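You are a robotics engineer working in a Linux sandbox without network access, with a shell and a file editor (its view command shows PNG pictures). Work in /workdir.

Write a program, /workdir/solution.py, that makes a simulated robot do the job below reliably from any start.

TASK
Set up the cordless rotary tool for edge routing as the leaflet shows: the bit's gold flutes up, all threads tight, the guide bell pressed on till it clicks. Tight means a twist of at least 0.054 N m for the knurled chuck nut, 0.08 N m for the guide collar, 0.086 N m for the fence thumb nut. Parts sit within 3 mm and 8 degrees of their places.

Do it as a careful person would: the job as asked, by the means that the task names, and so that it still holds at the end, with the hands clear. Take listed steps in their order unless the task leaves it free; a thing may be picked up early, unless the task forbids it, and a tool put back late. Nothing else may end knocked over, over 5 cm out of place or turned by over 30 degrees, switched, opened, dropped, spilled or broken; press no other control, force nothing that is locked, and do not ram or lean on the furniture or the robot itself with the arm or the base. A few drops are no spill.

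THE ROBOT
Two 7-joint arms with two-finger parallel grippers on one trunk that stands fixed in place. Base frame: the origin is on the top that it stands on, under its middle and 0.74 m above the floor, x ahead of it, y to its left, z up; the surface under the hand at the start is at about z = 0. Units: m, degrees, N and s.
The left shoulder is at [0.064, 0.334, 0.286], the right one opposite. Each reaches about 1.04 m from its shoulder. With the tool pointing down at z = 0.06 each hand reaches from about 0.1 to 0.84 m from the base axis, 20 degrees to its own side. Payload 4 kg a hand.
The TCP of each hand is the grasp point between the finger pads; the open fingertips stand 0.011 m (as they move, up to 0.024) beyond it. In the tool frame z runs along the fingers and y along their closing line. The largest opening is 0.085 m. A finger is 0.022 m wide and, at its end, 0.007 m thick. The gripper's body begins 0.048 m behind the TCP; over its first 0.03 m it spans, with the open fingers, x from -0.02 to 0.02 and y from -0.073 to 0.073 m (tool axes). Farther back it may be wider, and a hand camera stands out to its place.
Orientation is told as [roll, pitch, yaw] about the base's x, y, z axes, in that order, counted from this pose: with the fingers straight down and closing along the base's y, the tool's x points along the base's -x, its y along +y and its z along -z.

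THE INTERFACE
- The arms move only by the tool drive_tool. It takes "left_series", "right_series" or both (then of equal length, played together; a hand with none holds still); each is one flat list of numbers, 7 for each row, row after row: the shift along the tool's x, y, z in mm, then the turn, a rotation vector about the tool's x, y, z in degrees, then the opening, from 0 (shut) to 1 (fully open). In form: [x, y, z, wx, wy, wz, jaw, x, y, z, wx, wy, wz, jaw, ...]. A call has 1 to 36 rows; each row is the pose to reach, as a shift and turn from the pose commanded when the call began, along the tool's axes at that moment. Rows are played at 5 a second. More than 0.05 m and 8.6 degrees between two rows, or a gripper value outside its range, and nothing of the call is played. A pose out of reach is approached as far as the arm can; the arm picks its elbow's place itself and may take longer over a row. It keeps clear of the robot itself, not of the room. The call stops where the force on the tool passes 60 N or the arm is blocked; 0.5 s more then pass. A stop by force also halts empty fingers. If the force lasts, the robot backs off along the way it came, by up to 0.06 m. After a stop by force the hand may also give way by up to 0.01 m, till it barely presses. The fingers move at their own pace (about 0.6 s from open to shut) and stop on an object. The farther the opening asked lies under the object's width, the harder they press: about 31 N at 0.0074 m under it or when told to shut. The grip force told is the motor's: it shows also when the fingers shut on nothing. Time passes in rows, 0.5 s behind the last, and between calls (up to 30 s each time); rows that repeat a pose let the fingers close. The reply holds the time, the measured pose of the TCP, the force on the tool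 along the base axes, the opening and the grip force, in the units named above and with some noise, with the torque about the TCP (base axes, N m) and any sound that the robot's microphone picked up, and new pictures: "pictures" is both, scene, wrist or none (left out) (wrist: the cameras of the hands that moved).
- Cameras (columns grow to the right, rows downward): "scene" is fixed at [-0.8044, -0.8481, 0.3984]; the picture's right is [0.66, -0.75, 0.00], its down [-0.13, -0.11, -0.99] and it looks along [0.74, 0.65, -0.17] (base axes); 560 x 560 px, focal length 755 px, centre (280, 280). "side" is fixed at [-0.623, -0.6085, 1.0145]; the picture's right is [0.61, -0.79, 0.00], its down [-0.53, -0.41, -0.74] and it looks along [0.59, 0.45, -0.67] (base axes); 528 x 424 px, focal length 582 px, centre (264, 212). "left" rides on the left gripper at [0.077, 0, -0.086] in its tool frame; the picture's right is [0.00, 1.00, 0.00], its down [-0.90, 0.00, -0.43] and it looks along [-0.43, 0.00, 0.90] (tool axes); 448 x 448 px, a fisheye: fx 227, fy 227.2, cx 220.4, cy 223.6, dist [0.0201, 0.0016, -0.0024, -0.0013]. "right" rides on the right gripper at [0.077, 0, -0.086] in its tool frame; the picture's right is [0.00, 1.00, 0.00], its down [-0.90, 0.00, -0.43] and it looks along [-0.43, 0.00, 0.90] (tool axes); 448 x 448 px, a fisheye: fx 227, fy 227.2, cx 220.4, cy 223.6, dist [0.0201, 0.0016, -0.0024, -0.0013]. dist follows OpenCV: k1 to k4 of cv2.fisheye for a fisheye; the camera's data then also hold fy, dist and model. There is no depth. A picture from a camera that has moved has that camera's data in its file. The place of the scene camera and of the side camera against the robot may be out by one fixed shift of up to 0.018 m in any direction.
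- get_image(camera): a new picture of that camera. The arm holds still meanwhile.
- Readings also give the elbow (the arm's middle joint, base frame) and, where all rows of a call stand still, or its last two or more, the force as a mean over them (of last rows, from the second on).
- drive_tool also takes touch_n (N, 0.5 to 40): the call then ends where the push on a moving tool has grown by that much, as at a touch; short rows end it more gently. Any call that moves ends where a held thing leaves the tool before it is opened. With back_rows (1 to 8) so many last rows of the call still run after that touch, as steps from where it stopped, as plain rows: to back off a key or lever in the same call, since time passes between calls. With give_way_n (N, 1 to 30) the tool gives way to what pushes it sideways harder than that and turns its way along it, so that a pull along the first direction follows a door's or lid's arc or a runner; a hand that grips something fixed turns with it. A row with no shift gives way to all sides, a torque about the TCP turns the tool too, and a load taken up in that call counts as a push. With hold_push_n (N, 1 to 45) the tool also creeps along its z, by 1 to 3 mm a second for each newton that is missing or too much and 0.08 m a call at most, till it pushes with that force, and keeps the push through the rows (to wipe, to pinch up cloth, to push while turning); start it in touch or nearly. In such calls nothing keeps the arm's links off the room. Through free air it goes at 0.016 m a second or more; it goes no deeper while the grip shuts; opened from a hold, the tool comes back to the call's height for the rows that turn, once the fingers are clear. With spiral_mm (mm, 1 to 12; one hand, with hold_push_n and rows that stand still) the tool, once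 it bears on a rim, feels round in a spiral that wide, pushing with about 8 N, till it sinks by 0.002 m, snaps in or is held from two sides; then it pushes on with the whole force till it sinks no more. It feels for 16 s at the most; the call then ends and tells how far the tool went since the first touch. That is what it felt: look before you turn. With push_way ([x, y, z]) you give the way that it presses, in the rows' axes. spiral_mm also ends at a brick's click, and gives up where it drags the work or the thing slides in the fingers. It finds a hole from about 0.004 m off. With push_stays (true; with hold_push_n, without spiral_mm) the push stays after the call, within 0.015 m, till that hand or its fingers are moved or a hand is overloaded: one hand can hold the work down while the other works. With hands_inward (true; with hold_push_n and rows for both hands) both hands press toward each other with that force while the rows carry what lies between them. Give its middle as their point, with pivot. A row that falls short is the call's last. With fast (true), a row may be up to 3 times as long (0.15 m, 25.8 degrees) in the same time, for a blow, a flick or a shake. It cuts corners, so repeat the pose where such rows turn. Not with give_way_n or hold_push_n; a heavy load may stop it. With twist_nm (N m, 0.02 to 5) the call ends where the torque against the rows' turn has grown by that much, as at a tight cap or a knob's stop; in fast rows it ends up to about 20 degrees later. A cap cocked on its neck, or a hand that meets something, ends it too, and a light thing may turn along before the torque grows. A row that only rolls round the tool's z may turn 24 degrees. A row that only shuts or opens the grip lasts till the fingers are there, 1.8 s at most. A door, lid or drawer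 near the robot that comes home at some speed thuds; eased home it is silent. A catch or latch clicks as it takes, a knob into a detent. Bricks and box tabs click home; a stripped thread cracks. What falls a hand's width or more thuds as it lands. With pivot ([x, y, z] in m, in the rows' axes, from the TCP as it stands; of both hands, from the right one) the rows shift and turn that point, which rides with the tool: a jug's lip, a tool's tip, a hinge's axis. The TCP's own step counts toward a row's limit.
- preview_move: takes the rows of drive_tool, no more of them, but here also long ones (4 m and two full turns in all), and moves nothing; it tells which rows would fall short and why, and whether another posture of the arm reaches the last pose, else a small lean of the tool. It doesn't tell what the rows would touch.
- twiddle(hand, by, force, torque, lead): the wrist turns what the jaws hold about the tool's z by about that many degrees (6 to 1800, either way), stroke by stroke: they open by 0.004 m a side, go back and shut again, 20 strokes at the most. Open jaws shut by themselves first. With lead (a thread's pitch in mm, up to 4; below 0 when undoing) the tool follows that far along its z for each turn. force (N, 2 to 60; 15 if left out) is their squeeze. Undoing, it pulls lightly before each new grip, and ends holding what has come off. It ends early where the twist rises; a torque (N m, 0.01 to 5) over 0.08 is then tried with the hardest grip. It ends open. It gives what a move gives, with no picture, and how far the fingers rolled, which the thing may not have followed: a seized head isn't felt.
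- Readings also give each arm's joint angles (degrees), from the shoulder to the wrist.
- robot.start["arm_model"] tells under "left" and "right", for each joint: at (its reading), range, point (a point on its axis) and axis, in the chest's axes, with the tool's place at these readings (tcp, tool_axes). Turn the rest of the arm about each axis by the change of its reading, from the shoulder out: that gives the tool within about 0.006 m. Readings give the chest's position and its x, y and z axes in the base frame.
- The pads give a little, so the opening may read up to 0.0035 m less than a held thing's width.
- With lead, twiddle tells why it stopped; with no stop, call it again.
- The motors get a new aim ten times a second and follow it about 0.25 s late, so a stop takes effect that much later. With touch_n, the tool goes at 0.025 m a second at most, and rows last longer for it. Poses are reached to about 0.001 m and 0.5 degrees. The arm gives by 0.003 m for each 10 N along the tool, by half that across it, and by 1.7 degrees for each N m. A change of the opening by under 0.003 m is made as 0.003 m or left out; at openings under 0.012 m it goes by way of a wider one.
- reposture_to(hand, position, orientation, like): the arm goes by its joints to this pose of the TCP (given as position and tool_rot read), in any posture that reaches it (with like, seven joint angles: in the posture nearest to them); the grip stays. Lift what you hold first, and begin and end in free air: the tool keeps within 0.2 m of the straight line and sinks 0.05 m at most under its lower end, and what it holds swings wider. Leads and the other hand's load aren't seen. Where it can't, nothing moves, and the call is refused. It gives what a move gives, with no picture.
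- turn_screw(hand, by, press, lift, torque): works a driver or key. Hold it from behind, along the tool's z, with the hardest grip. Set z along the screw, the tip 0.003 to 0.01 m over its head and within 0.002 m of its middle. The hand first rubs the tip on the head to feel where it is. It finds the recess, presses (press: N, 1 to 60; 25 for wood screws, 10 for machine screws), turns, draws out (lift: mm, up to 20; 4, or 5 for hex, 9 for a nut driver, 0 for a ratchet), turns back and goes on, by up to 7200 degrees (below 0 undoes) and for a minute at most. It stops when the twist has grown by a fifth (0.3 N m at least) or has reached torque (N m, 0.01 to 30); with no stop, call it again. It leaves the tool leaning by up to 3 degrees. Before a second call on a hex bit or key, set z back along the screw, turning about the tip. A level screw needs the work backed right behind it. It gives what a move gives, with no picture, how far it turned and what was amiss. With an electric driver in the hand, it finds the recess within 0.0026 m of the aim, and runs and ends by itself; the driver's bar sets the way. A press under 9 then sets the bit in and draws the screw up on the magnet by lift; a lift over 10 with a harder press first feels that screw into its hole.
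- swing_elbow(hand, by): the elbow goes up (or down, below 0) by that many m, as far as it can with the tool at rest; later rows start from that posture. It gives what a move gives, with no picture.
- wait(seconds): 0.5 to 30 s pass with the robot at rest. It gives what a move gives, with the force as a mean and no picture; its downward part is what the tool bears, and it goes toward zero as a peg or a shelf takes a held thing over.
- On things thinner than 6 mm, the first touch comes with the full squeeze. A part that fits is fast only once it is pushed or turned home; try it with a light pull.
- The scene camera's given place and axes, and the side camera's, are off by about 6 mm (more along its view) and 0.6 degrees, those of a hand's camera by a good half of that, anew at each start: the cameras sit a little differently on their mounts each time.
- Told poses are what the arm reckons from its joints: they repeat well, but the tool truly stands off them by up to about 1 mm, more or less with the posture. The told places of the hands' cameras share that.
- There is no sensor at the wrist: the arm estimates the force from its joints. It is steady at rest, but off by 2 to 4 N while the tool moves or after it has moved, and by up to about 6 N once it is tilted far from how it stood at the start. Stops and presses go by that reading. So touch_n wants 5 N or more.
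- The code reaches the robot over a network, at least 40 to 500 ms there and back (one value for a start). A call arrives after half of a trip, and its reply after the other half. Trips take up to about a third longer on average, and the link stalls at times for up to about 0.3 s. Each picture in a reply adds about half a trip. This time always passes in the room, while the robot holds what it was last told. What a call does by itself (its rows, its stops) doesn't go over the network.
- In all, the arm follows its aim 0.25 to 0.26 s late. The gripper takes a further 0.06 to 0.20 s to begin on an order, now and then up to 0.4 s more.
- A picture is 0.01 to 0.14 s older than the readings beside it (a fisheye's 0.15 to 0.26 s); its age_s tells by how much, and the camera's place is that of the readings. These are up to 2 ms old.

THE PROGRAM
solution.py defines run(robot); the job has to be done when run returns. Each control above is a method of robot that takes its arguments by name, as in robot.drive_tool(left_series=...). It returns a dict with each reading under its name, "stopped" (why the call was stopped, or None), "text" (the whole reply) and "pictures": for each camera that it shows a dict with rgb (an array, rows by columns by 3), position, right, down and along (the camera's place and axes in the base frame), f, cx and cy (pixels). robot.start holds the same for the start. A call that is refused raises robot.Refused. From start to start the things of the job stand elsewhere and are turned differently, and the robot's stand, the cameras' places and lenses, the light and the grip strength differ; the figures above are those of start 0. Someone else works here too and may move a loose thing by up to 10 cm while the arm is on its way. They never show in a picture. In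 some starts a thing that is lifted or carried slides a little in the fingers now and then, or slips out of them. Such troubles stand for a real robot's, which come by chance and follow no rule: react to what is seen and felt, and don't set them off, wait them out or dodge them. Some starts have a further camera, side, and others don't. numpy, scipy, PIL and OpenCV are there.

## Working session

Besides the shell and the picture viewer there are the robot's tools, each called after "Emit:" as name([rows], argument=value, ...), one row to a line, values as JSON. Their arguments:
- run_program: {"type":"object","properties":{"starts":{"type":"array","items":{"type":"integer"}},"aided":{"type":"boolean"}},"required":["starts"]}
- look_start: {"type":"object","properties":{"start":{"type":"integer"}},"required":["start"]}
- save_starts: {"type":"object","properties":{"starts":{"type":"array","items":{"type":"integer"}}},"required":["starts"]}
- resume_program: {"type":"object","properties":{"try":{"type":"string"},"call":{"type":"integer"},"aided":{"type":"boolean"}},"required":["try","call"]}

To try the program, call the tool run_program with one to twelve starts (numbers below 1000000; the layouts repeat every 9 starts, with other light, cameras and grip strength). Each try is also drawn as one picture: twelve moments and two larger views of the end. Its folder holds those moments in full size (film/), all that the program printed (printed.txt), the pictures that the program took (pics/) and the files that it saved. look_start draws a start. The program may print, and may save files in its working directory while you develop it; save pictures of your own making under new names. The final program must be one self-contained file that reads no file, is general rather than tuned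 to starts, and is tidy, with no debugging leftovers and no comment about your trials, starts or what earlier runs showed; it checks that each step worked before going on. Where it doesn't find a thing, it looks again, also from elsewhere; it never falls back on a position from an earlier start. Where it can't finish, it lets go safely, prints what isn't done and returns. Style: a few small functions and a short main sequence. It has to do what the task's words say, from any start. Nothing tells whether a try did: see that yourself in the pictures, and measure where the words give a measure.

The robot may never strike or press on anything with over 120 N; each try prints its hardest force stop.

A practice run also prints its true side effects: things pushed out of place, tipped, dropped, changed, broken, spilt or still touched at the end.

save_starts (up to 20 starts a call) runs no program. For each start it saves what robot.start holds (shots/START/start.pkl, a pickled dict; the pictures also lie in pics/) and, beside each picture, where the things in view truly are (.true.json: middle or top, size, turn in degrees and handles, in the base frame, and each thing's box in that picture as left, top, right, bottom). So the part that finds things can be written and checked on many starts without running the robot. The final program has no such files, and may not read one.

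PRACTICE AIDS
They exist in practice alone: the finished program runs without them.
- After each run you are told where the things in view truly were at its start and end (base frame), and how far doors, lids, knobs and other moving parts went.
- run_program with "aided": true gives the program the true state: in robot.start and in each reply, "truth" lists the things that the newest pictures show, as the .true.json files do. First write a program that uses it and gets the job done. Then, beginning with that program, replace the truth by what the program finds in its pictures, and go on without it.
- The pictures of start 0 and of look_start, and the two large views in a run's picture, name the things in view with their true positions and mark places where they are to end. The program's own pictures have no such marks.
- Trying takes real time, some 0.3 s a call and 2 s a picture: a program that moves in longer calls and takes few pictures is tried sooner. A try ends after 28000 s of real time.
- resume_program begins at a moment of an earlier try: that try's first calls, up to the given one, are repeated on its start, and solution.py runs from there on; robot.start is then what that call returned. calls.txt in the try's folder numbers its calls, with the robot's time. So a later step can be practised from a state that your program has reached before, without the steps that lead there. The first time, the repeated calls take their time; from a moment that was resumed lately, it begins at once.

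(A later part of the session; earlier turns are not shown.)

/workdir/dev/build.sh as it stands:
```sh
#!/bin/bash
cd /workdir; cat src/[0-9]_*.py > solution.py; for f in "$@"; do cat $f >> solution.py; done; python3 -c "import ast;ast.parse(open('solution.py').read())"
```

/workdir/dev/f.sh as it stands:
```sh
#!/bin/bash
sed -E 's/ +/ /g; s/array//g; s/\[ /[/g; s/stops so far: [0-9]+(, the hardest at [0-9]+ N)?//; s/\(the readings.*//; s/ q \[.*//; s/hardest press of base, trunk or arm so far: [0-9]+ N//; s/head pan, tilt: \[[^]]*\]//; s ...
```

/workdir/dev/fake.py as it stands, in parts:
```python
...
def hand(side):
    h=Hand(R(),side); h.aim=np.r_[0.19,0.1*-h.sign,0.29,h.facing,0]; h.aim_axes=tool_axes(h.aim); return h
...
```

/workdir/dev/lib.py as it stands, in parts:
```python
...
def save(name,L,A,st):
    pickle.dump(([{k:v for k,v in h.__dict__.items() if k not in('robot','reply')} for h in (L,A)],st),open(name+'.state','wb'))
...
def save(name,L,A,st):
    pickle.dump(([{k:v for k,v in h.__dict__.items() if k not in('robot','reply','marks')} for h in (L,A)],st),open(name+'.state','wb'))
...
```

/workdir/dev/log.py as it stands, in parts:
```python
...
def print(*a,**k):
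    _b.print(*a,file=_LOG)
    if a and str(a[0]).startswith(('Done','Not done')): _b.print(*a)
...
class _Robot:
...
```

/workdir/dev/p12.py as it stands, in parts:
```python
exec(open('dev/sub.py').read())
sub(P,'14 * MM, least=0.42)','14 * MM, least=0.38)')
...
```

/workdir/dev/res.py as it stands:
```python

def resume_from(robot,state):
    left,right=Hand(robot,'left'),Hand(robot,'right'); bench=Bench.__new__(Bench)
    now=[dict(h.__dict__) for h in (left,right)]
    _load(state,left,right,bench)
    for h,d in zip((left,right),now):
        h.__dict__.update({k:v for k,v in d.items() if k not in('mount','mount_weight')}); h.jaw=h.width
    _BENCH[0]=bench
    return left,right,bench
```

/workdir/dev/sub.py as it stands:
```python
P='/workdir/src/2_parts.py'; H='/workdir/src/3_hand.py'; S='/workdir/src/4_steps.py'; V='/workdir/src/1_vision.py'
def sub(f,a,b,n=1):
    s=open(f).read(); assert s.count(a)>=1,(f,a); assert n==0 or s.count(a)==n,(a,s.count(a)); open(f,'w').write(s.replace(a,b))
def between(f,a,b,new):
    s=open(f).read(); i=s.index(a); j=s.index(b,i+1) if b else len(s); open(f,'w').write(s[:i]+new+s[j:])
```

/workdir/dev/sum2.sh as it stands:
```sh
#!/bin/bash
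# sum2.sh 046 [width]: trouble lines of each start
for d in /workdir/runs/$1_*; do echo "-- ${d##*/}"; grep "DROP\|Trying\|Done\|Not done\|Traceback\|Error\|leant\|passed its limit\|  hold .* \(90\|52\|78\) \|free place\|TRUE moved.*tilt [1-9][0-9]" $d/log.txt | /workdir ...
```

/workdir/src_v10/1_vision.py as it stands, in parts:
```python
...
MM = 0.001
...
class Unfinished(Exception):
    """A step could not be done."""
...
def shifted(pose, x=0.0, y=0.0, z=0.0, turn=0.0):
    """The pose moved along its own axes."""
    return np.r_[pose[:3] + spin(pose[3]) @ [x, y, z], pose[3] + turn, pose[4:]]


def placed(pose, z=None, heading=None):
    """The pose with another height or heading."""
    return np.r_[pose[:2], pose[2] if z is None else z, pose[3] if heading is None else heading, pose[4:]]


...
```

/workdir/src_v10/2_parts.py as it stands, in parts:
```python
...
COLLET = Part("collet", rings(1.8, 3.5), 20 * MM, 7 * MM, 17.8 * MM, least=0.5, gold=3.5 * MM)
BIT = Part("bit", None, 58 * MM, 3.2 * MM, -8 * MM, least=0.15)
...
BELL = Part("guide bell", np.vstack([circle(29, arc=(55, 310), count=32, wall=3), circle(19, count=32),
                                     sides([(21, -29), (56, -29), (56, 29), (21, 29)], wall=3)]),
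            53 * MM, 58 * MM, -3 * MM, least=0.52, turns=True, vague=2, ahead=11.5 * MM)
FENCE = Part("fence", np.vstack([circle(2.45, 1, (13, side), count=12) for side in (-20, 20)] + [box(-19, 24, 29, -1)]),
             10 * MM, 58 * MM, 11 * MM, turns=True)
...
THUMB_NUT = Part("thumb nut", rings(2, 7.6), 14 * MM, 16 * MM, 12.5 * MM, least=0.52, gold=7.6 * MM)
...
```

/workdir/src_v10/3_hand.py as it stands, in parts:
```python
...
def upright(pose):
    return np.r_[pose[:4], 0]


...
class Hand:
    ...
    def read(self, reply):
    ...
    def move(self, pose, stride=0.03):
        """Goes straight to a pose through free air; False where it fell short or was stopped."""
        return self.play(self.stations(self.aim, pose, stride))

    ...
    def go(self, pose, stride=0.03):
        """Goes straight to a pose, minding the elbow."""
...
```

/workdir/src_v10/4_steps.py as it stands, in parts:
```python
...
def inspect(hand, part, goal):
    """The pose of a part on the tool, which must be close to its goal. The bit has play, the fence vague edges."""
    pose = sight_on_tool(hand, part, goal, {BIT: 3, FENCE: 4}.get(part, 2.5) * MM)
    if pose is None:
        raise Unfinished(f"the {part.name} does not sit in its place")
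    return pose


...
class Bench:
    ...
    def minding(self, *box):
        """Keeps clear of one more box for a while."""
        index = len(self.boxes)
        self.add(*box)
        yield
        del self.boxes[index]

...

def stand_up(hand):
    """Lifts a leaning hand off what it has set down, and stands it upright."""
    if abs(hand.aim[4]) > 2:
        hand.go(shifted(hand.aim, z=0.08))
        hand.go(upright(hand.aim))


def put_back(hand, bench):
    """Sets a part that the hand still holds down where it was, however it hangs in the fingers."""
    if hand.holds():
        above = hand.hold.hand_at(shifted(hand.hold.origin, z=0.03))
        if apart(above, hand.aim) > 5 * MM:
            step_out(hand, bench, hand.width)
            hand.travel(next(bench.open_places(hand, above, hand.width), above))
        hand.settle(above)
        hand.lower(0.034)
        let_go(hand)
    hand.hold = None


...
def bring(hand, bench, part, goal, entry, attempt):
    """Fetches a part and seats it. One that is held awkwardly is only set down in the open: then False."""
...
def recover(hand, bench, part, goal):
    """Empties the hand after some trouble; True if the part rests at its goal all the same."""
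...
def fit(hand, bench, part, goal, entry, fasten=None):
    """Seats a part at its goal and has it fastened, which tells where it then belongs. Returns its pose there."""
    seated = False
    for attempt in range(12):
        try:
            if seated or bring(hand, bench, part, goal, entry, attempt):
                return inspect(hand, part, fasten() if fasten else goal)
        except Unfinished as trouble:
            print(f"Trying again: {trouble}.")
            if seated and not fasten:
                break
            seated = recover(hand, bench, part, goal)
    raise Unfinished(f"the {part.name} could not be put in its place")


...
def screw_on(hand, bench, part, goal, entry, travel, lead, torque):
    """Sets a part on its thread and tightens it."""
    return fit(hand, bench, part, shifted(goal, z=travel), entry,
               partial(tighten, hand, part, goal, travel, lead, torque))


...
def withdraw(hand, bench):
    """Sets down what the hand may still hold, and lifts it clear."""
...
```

```bash
cd /workdir; dev/sum2.sh 079 700; echo; awk '/Step: bit/,0' runs/079_start94/log.txt | grep -v "SCORE\|^  tri\|: touch$" | cut -c1-260 | tail -42
```

```text
-- 079_start100
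Done: the tool is set up for edge routing.;

-- 079_start101
aside#513;the thumb nut has been moved.;aside#665;Done: the tool is set up for edge routing.;

-- 079_start102
slip;Done: the tool is set up for edge routing.;

-- 079_start103
aside#217;slip;the fingers missed the thumb nut.;hold90:90;aside#770;hold90:-56;Done: the tool is set up for edge routing.;

-- 079_start104
aside#577;Done: the tool is set up for edge routing.;

-- 079_start93
slip;Done: the tool is set up for edge routing.;

-- 079_start94
slip;hold90:117;aside#232;hold90:52;slip;Not done: bit, and the steps after it (the right hand could not get to its place).;

-- 079_start95
aside#572;Done: the tool is set up for edge routing.;

-- 079_start96
aside#446;slip;aside#657;the thumb nut has been moved.;Done: the tool is set up for edge routing.;

-- 079_start97
the guide collar is not where it should be.;aside#317;aside#581;Done: the tool is set up for edge routing.;

-- 079_start98
slip;hold90:90;aside#641;hold90:55;the left hand could not get to its place.;Not done: second thumb nut, and the steps after it (the left hand could not get to its place).;

-- 079_start99
Done: the tool is set up for edge routing.;


    ! #286 t=362 r [143.5 129.3  89.9] [0.3, -1.1, 0.5] w 0.0849 right hand out of reach, approached as far as the arm can: row 1
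    ELBOW [0.2969, -0.1169, 0.56] [143.96 129.15  90.   170.98 -38.  ] [ 43  50 -24  93 -22  56 125]
    ELBOW [0.296, -0.0839, 0.5322] [103.59 135.55  37.68 170.98 -38.  ] [ 47  54 -24  96 -24  46 127]
  shows #291 bit True [ 93.89 137.09   1.6   -9.02  90.  ] [0.0851, 0.0124]
    ELBOW [0.2949, -0.0789, 0.5281] [ 94.33 137.02  30.68 170.98 -38.  ] [ 48  55 -24  97 -24  45 126]
  settle #294 [ 94.33 137.02  30.68 170.98 -38.  ] miss [ 0.07 -0.22  0.22] q [ 48  55 -24  97 -24  45 126]
  ease [ 94.33 137.02  19.68 170.98 -38.  ] [ 94.3 137.2  26. ]
  shut 0.0032 [ 93.9 136.2  25.7] [1.8, -2.5, 6.2]
    hold bit 90 [-14.82   0.    19.  ] lean 52.0
    ELBOW [0.295, -0.0809, 0.5301] [ 94.49 137.07  34.5  170.98 -38.  ] [ 48  55 -24  97 -24  45 126]
    ELBOW [0.299, -0.1171, 0.56] [145.04 129.04  90.   170.98 -38.  ] [ 43  50 -24  93 -21  56 124]
    seating [124.74   0.13 199.98 105.  ]
    ! #315 t=395 r [117.5  23.  266.2] [-0.2, -1.7, 0.2] w 0.0 heard: thud | stopped in row 2 (right hand): the held thing left the tool; the commanded pose is now the measured one
  SHORT [118.5   23.41 266.   105.    43.33] [117.5  23.  266.2] [92.9, 39.3, 6.0, 73.1, 9.1, 109.1, 17.9]
Trying again: the bit slipped out of the fingers.
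    ! #320 t=399 r [118.7  23.2 282. ] [-0.1, -0.8, 0.0] w 0.0 right hand out of reach, approached as far as the arm can: row 1 (row 1: the arm would meet the robot's body; short by 0.011 m and 0.0 degrees)
  SHORT [118.5   23.41 346.   105.    52.  ] [118.7  23.2 282. ] [102.8, 46.0, 26.0, 67.0, 4.6, 117.7, 29.6]
    ! #321 t=400 r [118.4  23.2 282.9] [0.1, -1.1, 0.0] w 0.0 right hand out of reach, approached as far as the arm can: row 1 (row 1: joint 6 at its end (1 is at the shoulder); short by 0.02 m and 0.0 degrees)
  SHORT [118.5   23.41 346.   105.    52.  ] [118.4  23.2 282.9] [104.6, 46.2, 29.7, 67.3, 3.4, 117.3, 31.3]
Not done: bit, and the steps after it (the right hand could not get to its place).
    cannot follow [110.55  53.08 290.   105.    52.  ] z [0.27 0.29]  row 2 (row 2: joint 6 at its end (1 is at the shoulder); short by 0.026 m and 1.0 degrees; no clear p [104  48  29  68   3 116  31]
    cannot follow [130.55  53.08 290.   105.    52.  ] z [0.27 0.29]  row 2 (row 2: joint 6 at its end (1 is at the shoulder); short by 0.024 m and 0.0 degrees; no clear p [104  48  29  68   3 116  31]
    cannot follow [124.69  67.22 290.   105.    52.  ] z [0.27 0.29]  row 2 (row 2: joint 6 at its end (1 is at the shoulder); short by 0.037 m and 0.0 degrees; no clear p [104  48  29  68   3 116  31]
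    cannot follow [110.55  73.08 290.   105.    52.  ] z [0.27 0.29]  row 1, 2 (row 1: joint 6 at its end (1 is at the shoulder); short by 0.006 m and 0.0 degrees; no clea [104  48  29  68   3 116  31]
    cannot follow [ 96.41  67.22 290.   105.    52.  ] z [0.27 0.29]  row 2 (row 2: joint 6 at its end (1 is at the shoulder); short by 0.041 m and 0.0 degrees; no clear p [104  48  29  68   3 116  31]
    cannot follow [ 90.55  53.08 290.   105.    52.  ] z [0.27 0.29]  row 2 (row 2: joint 6 at its end (1 is at the shoulder); short by 0.032 m and 0.0 degrees; no clear p [104  48  29  68   3 116  31]
    cannot follow [ 96.41  38.94 290.   105.    52.  ] z [0.27 0.29]  row 2 (row 2: joint 6 at its end (1 is at the shoulder); short by 0.018 m and 1.0 degrees; no clear p [104  48  29  68   3 116  31]
    cannot follow [110.55  33.08 290.   105.    52.  ] z [0.27 0.29]  row 2 (row 2: joint 6 at its end (1 is at the shoulder); short by 0.015 m and 0.0 degrees; no clear p [104  48  29  68   3 116  31]
    cannot follow [124.69  38.94 290.   105.    52.  ] z [0.27 0.29]  row 2 (row 2: joint 6 at its end (1 is at the shoulder); short by 0.013 m and 1.0 degrees; no clear p [104  48  29  68   3 116  31]
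    cannot follow [150.55  53.08 290.   105.    52.  ] z [0.27 0.29]  row 2 (row 2: joint 6 at its end (1 is at the shoulder); short by 0.017 m and 1.0 degrees; no clear p [104  48  29  68   3 116  31]
    cannot follow [138.83  81.37 290.   105.    52.  ] z [0.27 0.29]  row 1, 2 (row 1: joint 6 at its end (1 is at the shoulder); short by 0.009 m and 1.0 degrees; no clea [104  48  29  68   3 116  31]
    cannot follow [110.55  93.08 290.   105.    52.  ] z [0.27 0.29]  row 1, 2 (row 1: joint 6 at its end (1 is at the shoulder); short by 0.026 m and 0.0 degrees; no clea [104  48  29  68   3 116  31]
    cannot follow [ 82.27  81.37 290.   105.    52.  ] z [0.27 0.29]  row 1, 2 (row 1: joint 6 at its end (1 is at the shoulder); short by 0.022 m and 0.0 degrees; no clea [104  48  29  68   3 116  31]
    cannot follow [ 70.55  53.08 290.   105.    52.  ] z [0.27 0.29]  row 2 (row 2: joint 6 at its end (1 is at the shoulder); short by 0.038 m and 0.0 degrees; no clear p [104  48  29  68   3 116  31]
    cannot follow [ 82.27  24.8  290.   105.    52.  ] z [0.27 0.29]  row 2 (row 2: joint 6 at its end (1 is at the shoulder); short by 0.016 m and 0.0 degrees; no clear p [104  48  29  68   3 116  31]
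  STEP OUT #340 [118.5   23.41 266.   105.    52.  ] [118.5  -16.59 266.   105.    52.  ]
    ! #341 t=404 r [110.6  13.  290. ] [0.2, -1.9, 0.5] w 0.0 right hand out of reach, approached as far as the arm can: row 2 (row 2: joint 6 at its end (1 is at the shoulder); short by 0.016 m and 0.0 degrees)
  SHORT [ 90.67  87.26 350.   105.    52.  ] [110.6  13.  290. ] [106.7, 45.1, 31.4, 69.2, 3.0, 117.6, 31.4]
    ! #342 t=405 r [110.7  12.9 289.8] [0.3, -1.8, 0.4] w 0.0 right hand out of reach, approached as far as the arm can: row 1 (row 1: joint 6 at its end (1 is at the shoulder); short by 0.024 m and 0.0 degrees)
  SHORT [ 90.67  87.26 350.   105.    52.  ] [110.7  12.9 289.8] [106.7, 45.1, 31.4, 69.2, 3.0, 117.6, 31.4]
The right hand stays where it is: the right hand could not get to its place.
maxrss MB 523 cpu 54
```

```bash
cd /workdir && awk '/Step: second/,0' runs/079_start98/log.txt | grep -v "SCORE\|^  tri" | cut -c1-280 | head -50
```

```text
Step: second thumb nut
    spot #541 thumb nut 2 [  92.22 -187.11   14.    -90.  ] 0.91
    cannot follow [  92.22 -187.11   26.5   -45.      0.  ] z [0.29 0.29 0.29 0.09] row 5, 6, 7, 8 (row 5: the arm would meet the other arm; short by 0.016 m and 0.0 degrees; another pos [78 24  8 78 -4 77 20]
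  plan thumb nut [  92.22 -187.11   26.5   -45.      0.  ] [15.0, -45.0]
  NECK False ['0.27', '0.14']
  shows #557 thumb nut True [  92.85 -185.64   14.48  -90.  ] [0.0259, 0.0851]
  ease [  92.85 -185.64   26.98  -45.      0.  ] [  92.2 -186.    27.8]
  settle #563 [  92.85 -185.64   26.98  -45.      0.  ] miss [-0.25 -0.06  0.32] q [ 92  47   9  92 -10  42 -33]
  shut 0.0152 [  92.5 -185.6   27.5] [-0.7, -0.2, -1.1]
    hold thumb nut 0.0 [ 0.3   0.   13.02] lean 0.0
    ! #565 t=1071 l [  92.4 -185.7   57.2] [0.7, 0.3, 0.0] w 0.0 stopped in row 6 (left hand): the held thing left the tool; the commanded pose is now the measured one
  SHORT [  93.67 -185.06   56.98  -45.      0.  ] [  92.4 -185.7   57.2] [91.7, 44.2, 9.1, 90.8, -9.1, 45.8, -33.9]
Trying again: the thumb nut slipped out of the fingers.
    spot #581 thumb nut 2 [  85.64 -201.02   14.    -90.  ] 0.58
    suspects #581 thumb nut [array([  84.52, -198.75,   10.8 ])]
    sight_fallen #591 thumb nut [  84.52 -198.75   10.8 ] (90, 0.0, array([  83.75, -199.52,    7.8 , -117.  ,   90.  ]))
  plan thumb nut [  80.12 -206.65   24.     63.      0.  ] [63.0]
  shows #609 thumb nut True [  83.75 -199.52    7.8  -117.     90.  ] [0.0355, 0.0851]
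  settle #613 [  80.12 -206.65   29.     63.      0.  ] miss [-0.22 -0.05  0.3 ] q [ 104   51   29   88  -30   49 -128]
    ! #614 t=1128 l [  80.4 -206.7   23. ] [0.6, 0.8, 1.2] w 0.0355 stopped in row 8 (left hand): touch
    ! #615 t=1130 l [  79.9 -206.6   23. ] [0.3, 0.0, 0.9] w 0.0355 stopped in row 4 (left hand): touch
  ease [  80.12 -206.65   18.     63.      0.  ] [  79.9 -206.6   23. ]
  shut 0.0148 [  79.5 -207.    24.2] [-0.4, 0.3, 4.9]
    hold thumb nut 90 [ 8.62  0.   16.38] lean 90.0
    seating None
    cannot follow [ 151.21 -203.83  290.   -210.      0.  ] z [0.09 0.09 0.09 0.09] row 9, 10, 11, 12, 13, 14, 15, 16, 17, 18, 19 (row 9: the arm would meet the robot's body; short by 0. [ 106   46   31   86  -26   56 -130]
    cannot follow [ 152.23 -201.02  290.   -190.      0.  ] z [0.09 0.09 0.09 0.09] row 9, 10, 11, 12, 13, 14, 15, 16, 17 (row 9: the arm would meet the robot's body; short by 0.0 m and  [ 106   46   31   86  -26   56 -130]
    cannot follow [ 152.23 -198.03  290.   -170.      0.  ] z [0.09 0.09 0.09 0.09] row 9, 10, 11, 12, 13, 14, 15, 16 (row 9: the arm would meet the robot's body; short by 0.0 m and 94.0 [ 106   46   31   86  -26   56 -130]
    cannot follow [ 128.94 -196.91   26.05 -190.     34.  ] z [0.29 0.29 0.29 0.09] row 9, 10, 11, 12, 13, 14, 15, 16, 17, 18, 19 (row 9: the arm would meet the robot's body; short by 0. [ 106   46   31   86  -26   56 -130]
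    cannot follow [ 128.7  -196.87   25.97  -10.    -35.  ] z [0.29 0.29 0.29 0.09] row 7 (row 7: the arm would meet the robot's body; short by 0.02 m and 6.0 degrees; another posture of [ 106   46   31   86  -26   56 -130]
    cannot follow [   8.94 -202.14   26.05 -170.     34.  ] z [0.29 0.29 0.29 0.09] row 10, 11, 12, 13, 14, 15, 16, 17 (row 10: the arm would meet the robot's body; short by 0.005 m and  [ 106   46   31   86  -26   56 -130]
    cannot follow [   8.94 -202.14   26.05 -170.     34.  ] z [0.29 0.29 0.29 0.09] row 10, 11, 12, 13, 14, 15, 16, 17 (row 10: the arm would meet the robot's body; short by 0.005 m and  [ 106   46   31   86  -26   56 -130]
    cannot follow [   8.7  -202.18   25.97   10.    -35.  ] z [0.29 0.29 0.29 0.09] row 10 (row 10: the arm would meet the robot's body; short by 0.0 m and 6.0 degrees; another posture o [ 106   46   31   86  -26   56 -130]
    cannot follow [   8.7  -202.18   25.97   10.    -35.  ] z [0.29 0.29 0.29 0.09] row 10 (row 10: the arm would meet the robot's body; short by 0.0 m and 6.0 degrees; another posture o [ 106   46   31   86  -26   56 -130]
    cannot follow [   8.94 -196.91   26.05 -190.     34.  ] z [0.29 0.29 0.29 0.09] row 10, 11, 12, 13, 14, 15, 16, 17, 18 (row 10: the arm would meet the robot's body; short by 0.005 m  [ 106   46   31   86  -26   56 -130]
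    cannot follow [   8.94 -196.91   26.05 -190.     34.  ] z [0.29 0.29 0.29 0.09] row 9, 10, 11, 12, 13, 14, 15, 16, 17, 18, 19, 20 (row 9: the arm would meet the robot's body; short b [ 106   46   31   86  -26   56 -130]
    cannot follow [   8.7  -196.87   25.97  -10.    -35.  ] z [0.29 0.29 0.29 0.09] row 11 (row 11: the arm would meet the robot's body; short by 0.0 m and 5.0 degrees; another posture o [ 106   46   31   86  -26   56 -130]
    cannot follow [   8.7  -196.87   25.97  -10.    -35.  ] z [0.29 0.29 0.29 0.09] row 7, 8, 9 (row 7: the arm would meet the robot's body; short by 0.01 m and 1.0 degrees; another post [ 106   46   31   86  -26   56 -130]
    cannot follow [  10.72 -192.     26.05 -210.     34.  ] z [0.29 0.29 0.29 0.09] row 10, 11, 12, 13, 14, 15, 16, 17, 18, 19 (row 10: the arm would meet the robot's body; short by 0.00 [ 106   46   31   86  -26   56 -130]
    cannot follow [  10.72 -192.     26.05 -210.     34.  ] z [0.29 0.29 0.29 0.09] row 9, 10, 11, 12, 13, 14, 15, 16, 17, 18, 19, 20, 21 (row 9: the arm would meet the robot's body; sho [ 106   46   31   86  -26   56 -130]
    cannot follow [  10.52 -191.89   25.97  -30.    -35.  ] z [0.29 0.29 0.29 0.09] row 12 (row 12: the arm would meet the robot's body; short by 0.0 m and 12.0 degrees; another posture  [ 106   46   31   86  -26   56 -130]
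    cannot follow [  10.52 -191.89   25.97  -30.    -35.  ] z [0.29 0.29 0.29 0.09] row 8, 9, 10, 11 (row 8: the arm would meet the robot's body; short by 0.02 m and 3.0 degrees; another [ 106   46   31   86  -26   56 -130]
    cannot follow [ 130.72 -212.     26.05 -210.     34.  ] z [0.29 0.29 0.29 0.09] row 10, 11, 12, 13, 14, 15, 16, 17, 18, 19 (row 10: the arm would meet the robot's body; short by 0.00 [ 106   46   31   86  -26   56 -130]
  free place #641 [ 136.28 -215.22   24.18  -30.      0.  ]
    ! #646 t=1154 l [ 136.1 -215.3   24.3] [-0.4, 0.2, -0.1] w 0.0148 stopped in row 7 (left hand): touch
    ! #647 t=1156 l [ 136.1 -215.3   24.3] [-0.9, -0.2, -0.3] w 0.0148 stopped in row 3 (left hand): touch
  ease [ 136.28 -215.22   20.18  -30.      0.  ] [ 136.1 -215.3   24.3]
    spot #661 thumb nut 2 [ 143.66 -218.31   14.    -90.  ] 0.62
    suspects #661 thumb nut [array([ 142.62, -218.88,   10.8 ])]
  STEP OUT #672 [ 107.26 -183.53  100.    -10.      0.  ] [  93.12 -197.67  100.    -10.      0.  ]
```

```bash
cd /workdir && awk '/free place #641/,0' runs/079_start98/log.txt | grep -v "SCORE\|^  tri\|cannot follow" | cut -c1-280 | head -50; echo; awk '/Step: bit/,0' runs/079_start94/log.txt | grep -v "SCORE\|^  tri\|: touch$\|ELBOW\|cannot follow" | cut -c1-240 | head -32
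```

```text
  free place #641 [ 136.28 -215.22   24.18  -30.      0.  ]
    ! #646 t=1154 l [ 136.1 -215.3   24.3] [-0.4, 0.2, -0.1] w 0.0148 stopped in row 7 (left hand): touch
    ! #647 t=1156 l [ 136.1 -215.3   24.3] [-0.9, -0.2, -0.3] w 0.0148 stopped in row 3 (left hand): touch
  ease [ 136.28 -215.22   20.18  -30.      0.  ] [ 136.1 -215.3   24.3]
    spot #661 thumb nut 2 [ 143.66 -218.31   14.    -90.  ] 0.62
    suspects #661 thumb nut [array([ 142.62, -218.88,   10.8 ])]
  STEP OUT #672 [ 107.26 -183.53  100.    -10.      0.  ] [  93.12 -197.67  100.    -10.      0.  ]
    sight_fallen #672 thumb nut [ 142.62 -218.88   10.8 ] (90, 0.0, array([ 143.  , -219.27,    7.8 ,  153.  ,   90.  ]))
  plan thumb nut [ 129.39 -212.33   25.97  -27.    -35.  ] [-27.0]
  shows #693 thumb nut True [ 143.   -219.27    7.8   153.     90.  ] [0.0363, 0.0851]
  settle #694 [ 129.39 -212.33   30.97  -27.    -35.  ] miss [0.21 0.23 0.33] q [  97   50   -6  102   69   41 -132]
    ! #695 t=1217 l [ 129.2 -212.    25.2] [0.4, -0.3, 1.0] w 0.0363 stopped in row 8 (left hand): touch
    ! #696 t=1218 l [ 129.  -212.3   25.2] [-0.3, -0.1, 1.3] w 0.0363 stopped in row 4 (left hand): touch
  ease [ 129.39 -212.33   19.97  -27.    -35.  ] [ 129.  -212.3   25.2]
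  shut 0.0148 [ 128.2 -213.1   26.1] [-0.2, 0.4, 5.8]
    hold thumb nut 90 [ 2.48 -0.   24.17] lean 55.0
    seating [ 104.85  -94.81  230.72 -150.  ]
    ! #714 t=1241 l [  88.2 -104.5  281.4] [0.0, -0.4, -0.7] w 0.0148 left hand out of reach, approached as far as the arm can: row 1
  shows #722 thumb nut True [ 104.19  -94.21  265.44 -150.  ] [0.0148, 0.0851]
  settle #728 [  88.93 -104.    256.61 -150.     55.  ] miss [-0.53 -0.9  -0.41] q [101  49 -16  68  42 113  32]
  ease [  89.16 -104.84  242.61 -150.     55.  ] [  88.4 -104.8  245.8]
  lower [-1.9, -0.6, 5.9] top [ 104.34  -95.49  230.   -150.  ]
    ! #731 t=1262 l [  88.8 -104.4  313.5] [-0.7, -0.4, -0.6] w 0.0244 left hand out of reach, approached as far as the arm can: row 3 (row 3: the arm would meet the robot's body; short by 0.009 m and 0.0 degrees)
  SHORT [  89.16 -104.84  322.61 -150.     55.  ] [  88.8 -104.4  313.5] [103.3, 45.0, -11.4, 63.2, 41.2, 117.5, 39.3]
    ! #732 t=1263 l [  88.7 -104.1  314.5] [-2.4, -0.5, -1.2] w 0.0244 left hand out of reach, approached as far as the arm can: row 1 (row 1: the arm would meet the robot's body; short by 0.008 m and 0.0 degrees)
  SHORT [  89.16 -104.84  322.61 -150.     55.  ] [  88.7 -104.1  314.5] [103.3, 45.0, -11.3, 63.0, 41.3, 117.8, 39.5]
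Trying again: the left hand could not get to its place.
    ! #734 t=1266 l [  89.1 -105.   318.4] [-2.0, 1.1, -1.5] w 0.0244 left hand out of reach, approached as far as the arm can: row 3 (row 3: the arm would meet the robot's body; short by 0.004 m and 0.0 degrees)
  SHORT [  89.16 -104.84  322.61 -150.     55.  ] [  89.1 -105.   318.4] [103.4, 44.6, -11.0, 62.6, 41.2, 117.7, 39.9]
    ! #735 t=1266 l [  89.1 -104.9  318.4] [-3.1, 0.5, -1.1] w 0.0244 left hand out of reach, approached as far as the arm can: row 1 (row 1: the arm would meet the robot's body; short by 0.004 m and 0.0 degrees)
  SHORT [  89.16 -104.84  322.61 -150.     55.  ] [  89.1 -104.9  318.4] [103.4, 44.6, -11.1, 62.6, 41.3, 117.8, 39.8]
Not done: second thumb nut, and the steps after it (the left hand could not get to its place).
    ! #748 t=1270 l [  69.  -116.4  263.5] [-1.1, 0.0, 0.0] w 0.0244 left hand out of reach, approached as far as the arm can: row 2 (row 2: the arm would meet the robot's body; short by 0.022 m and 0.0 degrees)
  SHORT [ -14.76 -164.84  350.   -150.     55.  ] [  69.  -116.4  263.5] [100.9, 51.1, -20.9, 62.6, 44.5, 117.3, 31.4]
    ! #749 t=1271 l [  69.3 -116.4  263.3] [-1.0, 0.0, 0.0] w 0.0244 left hand out of reach, approached as far as the arm can: row 1 (row 1: the arm would meet the robot's body; short by 0.026 m and 0.0 degrees)
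  SHORT [ -14.76 -164.84  350.   -150.     55.  ] [  69.3 -116.4  263.3] [100.9, 51.1, -20.8, 62.6, 44.5, 117.3, 31.4]
The left hand stays where it is: the left hand could not get to its place.
maxrss MB 608 cpu 69

Step: bit
    spot #129 bit 2 [154.42 180.13  70.   180.  ] 0.27
  plan bit [154.42 180.13  62.   180.     0.  ] [145.0, 215.0]
    flutes [154.92 179.73  70.   180.  ] guess [154.42 180.13  70.   180.  ]
  shows #145 bit True [154.92 179.73  70.   180.  ] [0.0851, 0.0131]
  ease [154.92 179.73  62.   180.     0.  ] [155.  178.8  61.8]
  settle #151 [154.92 179.73  62.   180.     0.  ] miss [-0.22  0.07 -0.  ] q [ 73  45 -11  90  11  46  92]
  shut 0.0032 [154.7 179.7  62. ] [0.1, -0.1, -1.4]
    hold bit 0.0 [-0.24  0.   -8.  ] lean 0.0
  shows #155 bit True [154.72 179.69  99.7  180.  ] [0.0851, 0.0032]
    ! #157 t=196 r [142.3 104.5  92. ] [0.8, -0.1, -1.6] w 0.0 stopped in row 3 (right hand): the held thing left the tool; the commanded pose is now the measured one
  SHORT [142.12 105.2   92.   180.     0.  ] [142.3 104.5  92. ] [70.4, 34.6, -12.9, 104.2, 10.9, 42.4, 90.7]
Trying again: the bit slipped out of the fingers.
    flutes None guess [124.74   0.13 211.98 -90.  ]
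    flutes None guess [124.74   0.13 211.98 -90.  ]
    spot #187 bit 2 [139.48 136.73  70.   180.  ] 0.03
    suspects #187 bit [array([136.17,  88.23,   4.6 ]), array([140.17, 238.23,   4.6 ]), array([140.17, 101.23,   4.6 ])]
    sight_fallen #198 bit [136.17  88.23   4.6 ] (90, 0.0, array([ 134.28,   96.52,   13.6 , -107.38,   90.  ]))
  plan bit [134.28  96.52  33.98  72.62  27.  ] [72.61818783285003]
  shows #218 bit True [ 134.28   96.52   13.6  -107.38   90.  ] [0.0851, 0.0115]
  settle #220 [134.28  96.52  38.98  72.62  27.  ] miss [-0.28 -0.02  0.22] q [77 55 -2 78 -1 74 -5]
  ease [134.28  96.52  27.98  72.62  27.  ] [134.   96.1  34.4]
  shut 0.0032 [135.3  94.6  34.2] [2.6, -5.4, 3.8]
    hold bit 90 [10.84 -0.   17.58] lean 117.0
    seating None
  free place #232 [ 95.94 136.23  26.38 170.    27.  ]
  ease [ 95.94 136.23  22.38 170.    27.  ] [ 95.5 136.3  26.4]
    spot #258 bit 2 [138.88 209.64  70.   180.  ] 0.03
    suspects #258 bit [array([ 86.83, 138.77,   4.6 ]), array([100.83, 136.77,   4.6 ]), array([77.83, 11.77,  4.6 ])]
    sight_fallen #268 bit [ 86.83 138.77   4.6 ] (90, 0.0, array([ 93.89, 137.09,   1.6 ,  -9.02,  90.  ]))
    ! #270 t=346 r [136.6 138.8 100.3] [-0.8, -0.4, -0.5] w 0.0849 right hand out of reach, approached as far as the arm can: row 1
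  plan bit [ 94.33 137.02  25.68 170.98 -38.  ] [170.9812769122774]
```

View /workdir/runs/079_start94/film.png

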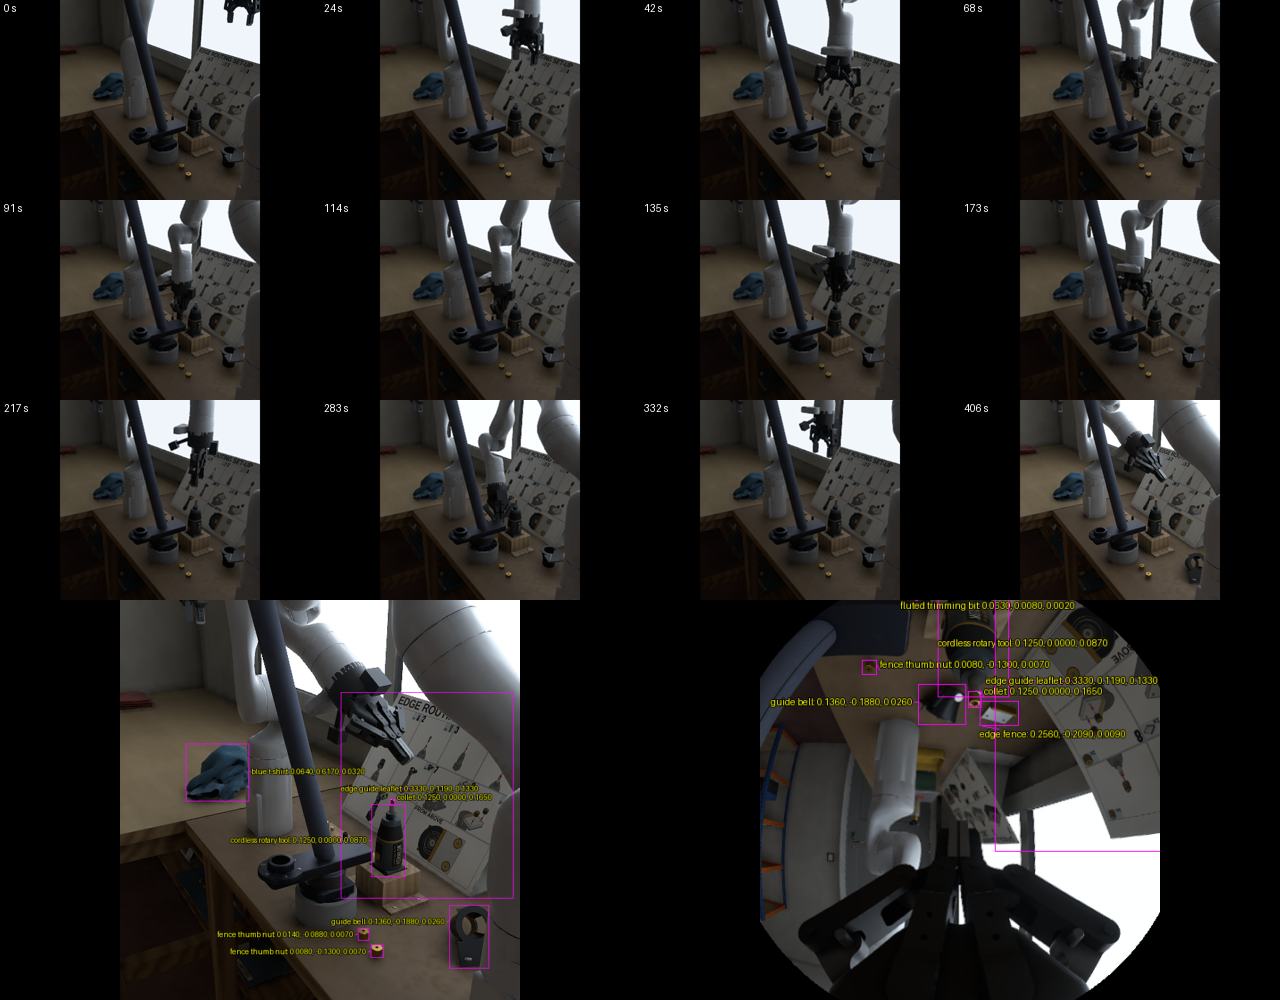

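```bash
cd /workdir; ls runs/079_start94/pics | grep -v json | head -50 | tr '\n' ' '; grep -l "hold guide bell 52" runs/0[5-7]*/log.txt
```

```text
000_left.png 000_right.png 000_scene.png 000_side.png 014_right.png 018_right.png 025_right.png 029_right.png 032_right.png 036_right.png 039_right.png 046_right.png 050_right.png 059_right.png 062_right.png 072_right.png 076_right.png 082_right.png 112_right.png 120_right.png 136_right.png 140_right.png 150_right.png 153_right.png 162_right.png 166_right.png 171_right.png 183_right.png 190_right.png 195_right.png 198_right.png 201_right.png 204_right.png 214_right.png 217_right.png 225_right.png 228_right.png 236_right.png 239_right.png 251_right.png 264_right.png 291_right.png 294_right.png 301_right.png 304_right.png 313_right.png 316_right.png 329_right.png 359_right.png 
```

```bash
cd /workdir && python3 - <<'E'
from PIL import Image
import glob
fs=[f'runs/079_start94/pics/{n}_right.png' for n in (291,294,301,304,313,316,329,359)]
im=Image.new('RGB',(4*330,2*330))
for i,f in enumerate(fs): im.paste(Image.open(f).convert('RGB').point(lambda v:min(255,int(v*1.8))).resize((330,330)),(330*(i%4),330*(i//4)))
im.save('dev/m.png')
E
sed -n 296,322p runs/079_start94/calls.txt | cut -c1-160
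```

```text
296 373.3 s drive_tool
297 374.0 s drive_tool
298 375.4 s drive_tool
299 376.7 s drive_tool
300 378.6 s drive_tool
301 379.6 s drive_tool
302 380.6 s drive_tool
303 381.5 s drive_tool
304 382.5 s drive_tool
305 382.7 s preview_move
306 382.7 s preview_move
307 383.5 s drive_tool
308 386.0 s drive_tool
309 387.9 s drive_tool
310 390.3 s drive_tool
311 391.2 s drive_tool
312 392.2 s drive_tool
313 393.2 s drive_tool
314 394.1 s drive_tool
315 395.3 s drive_tool
316 396.0 s drive_tool
317 397.0 s drive_tool
318 398.0 s wait
319 398.1 s get_image
320 399.4 s drive_tool
321 400.2 s drive_tool
322 401.0 s drive_tool
```

View /workdir/dev/m.png

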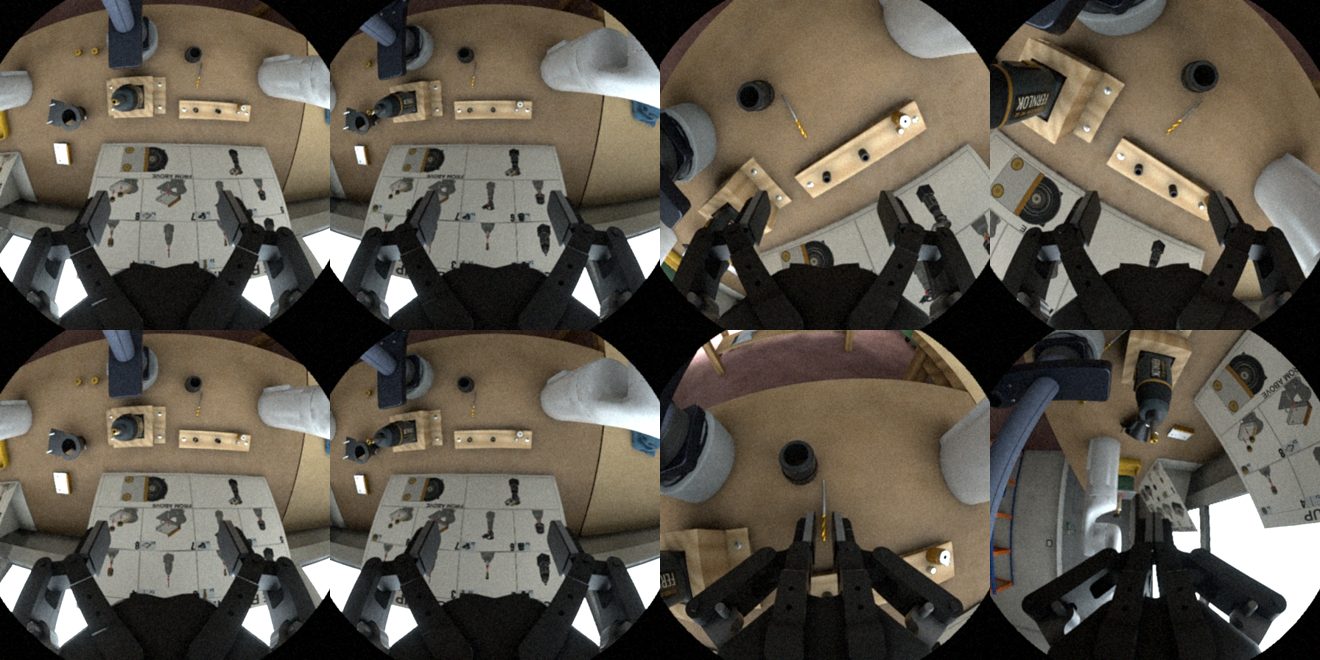

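```bash
cd /workdir && python3 - <<'E'
exec(open('dev/sub.py').read())
between(S,'def stand_up(hand):','def put_back(','''def stand_up(hand):
    """Lifts a leaning hand off what it has set down, as far as the wrist allows, and rights it as it rises on."""
    if abs(hand.aim[4]) > 2:
        clear = upright(shifted(hand.aim, z=0.08))
        hand.move(shifted(hand.aim, z=0.03))
        hand.go(clear)


''')
between(S,'''    seated = False
    for attempt in range(12):''','''    raise Unfinished(f"the {part.name} could not be put''','''    troubled = False
    for attempt in range(14):
        seated = False
        try:
            seated = troubled and recover(hand, bench, part, goal)
            troubled = False
            if seated or bring(hand, bench, part, goal, entry, attempt):
                return inspect(hand, part, fasten() if fasten else goal)
        except Unfinished as trouble:
            print(f"Trying again: {trouble}.")
            if seated and not fasten:
                break
            troubled = True
''')
E
cat > dev/e4.py <<'E'

def run(robot):
    import os
    robot=_Robot(robot)
    state,what,*more=open('/workdir/dev/which.txt').read().split()
    left,right,bench=resume_from(robot,'/workdir/runs/'+state)
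    b=bench.boxes[-1]; bell=np.r_[b[0]-b[1]@[14*MM,0,5*MM],np.degrees(np.arctan2(b[1][1,0],b[1][0,0]))]
    shaft=bench.shaft
    try:
        for m in more: exec(m)
        if what=='fence': fit(left, bench, FENCE, shifted(bell, x=32 * MM, z=10 * MM), entry=19 * MM)
        elif what=='bit': fit(right, bench, BIT, placed(shaft, shaft[2] + 45 * MM), entry=21 * MM)
        elif what=='collet':
            with bench.minding(bench.rack, (0, 0, 28), (0, 0, 28), 3): fit(right, bench, COLLET, shifted(shaft, z=8 * MM), entry=12 * MM)
        elif what=='bell':
            bell=placed(shaft,shaft[2]+39.5*MM); fit(left, bench, BELL, shifted(bell, z=MM), entry=0.06, fasten=partial(press_bell, left, bell))
        elif what!='none': screw_on(left, bench, THUMB_NUT, shifted(bell, 45 * MM, float(what)*MM, 24 * MM), entry=6 * MM, travel=3.6 * MM, lead=0.7, torque=0.15)
        print('Done')
    except Unfinished as t: print('Not done',t)
    withdraw(left,bench); withdraw(right,bench)
E
ls runs/079_start94/*.state runs/079_start98/*.state; sed -n 728,732p runs/079_start98/calls.txt; dev/build.sh dev/log.py dev/res.py dev/e4.py; f=$(cd runs; ls -v 079_start94/*.state | tail -1); echo "$f bit stand_up(right)" > dev/which.txt; cat dev/which.txt
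```

```text
runs/079_start94/s117.state
runs/079_start94/s41.state
runs/079_start98/s109.state
runs/079_start98/s170.state
runs/079_start98/s241.state
runs/079_start98/s308.state
runs/079_start98/s409.state
runs/079_start98/s41.state
runs/079_start98/s465.state
runs/079_start98/s530.state
728 1256.6 s drive_tool
729 1259.2 s drive_tool
730 1261.0 s drive_tool
731 1262.3 s drive_tool
732 1263.1 s drive_tool
079_start94/s117.state bit stand_up(right)
```

Emit:
resume_program(try="runs/079_start94", call=319)

```text
start 94: the program ran to its end; ended at 3314 s after 2006 calls; force stops 0; side effects: none; picture: runs/080_start94/film.png
truly, at the start (base frame, m): fluted trimming bit middle [0.155, 0.18, 0.041], turned -90.0 degrees; edge fence middle [0.256, -0.209, 0.009], turned -95.0 degrees; knurled chuck nut middle [0.141, 0.235, 0.023], turned -90.0 degrees; guide collar middle [0.034, 0.123, 0.017], turned -96.0 degrees; guide bell middle [0.15, -0.155, 0.036], turned -111.0 degrees; fence thumb nut middle [0.008, -0.13, 0.007], turned -103.0 degrees; fence thumb nut middle [0.014, -0.088, 0.007], turned -81.0 degrees; edge guide leaflet middle [0.333, 0.119, 0.133], turned -91.0 degrees; cordless rotary tool middle [0.125, 0.0, 0.087], turned -90.0 degrees
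truly, at the end (base frame, m): collet middle [0.125, 0.0, 0.165], turned -17.0 degrees; fluted trimming bit middle [0.063, 0.008, 0.002], turned -36.0 degrees; edge fence middle [0.256, -0.209, 0.009], turned -95.0 degrees; knurled chuck nut middle [0.141, 0.235, 0.023], turned -90.0 degrees; guide collar middle [0.034, 0.123, 0.017], turned -96.0 degrees; guide bell middle [0.136, -0.188, 0.026], turned -113.0 degrees; fence thumb nut middle [0.008, -0.13, 0.007], turned -103.0 degrees; fence thumb nut middle [0.014, -0.088, 0.007], turned -81.0 degrees; cordless rotary tool middle [0.125, 0.0, 0.087], turned -90.0 degrees; blue t-shirt middle [0.064, 0.617, 0.032], its own corners (two of the hem, then the upper outer ends) [[0.059, 0.696, 0.001], [0.068, 0.624, 0.001], [-0.034, 0.567, 0.001], [0.141, 0.672, 0.001]], the middle of its top edge [0.042, 0.533, 0.005], 20% lying open; edge guide leaflet middle [0.333, 0.119, 0.133], turned -91.0 degrees
Not done the bit could not be put in its place
```

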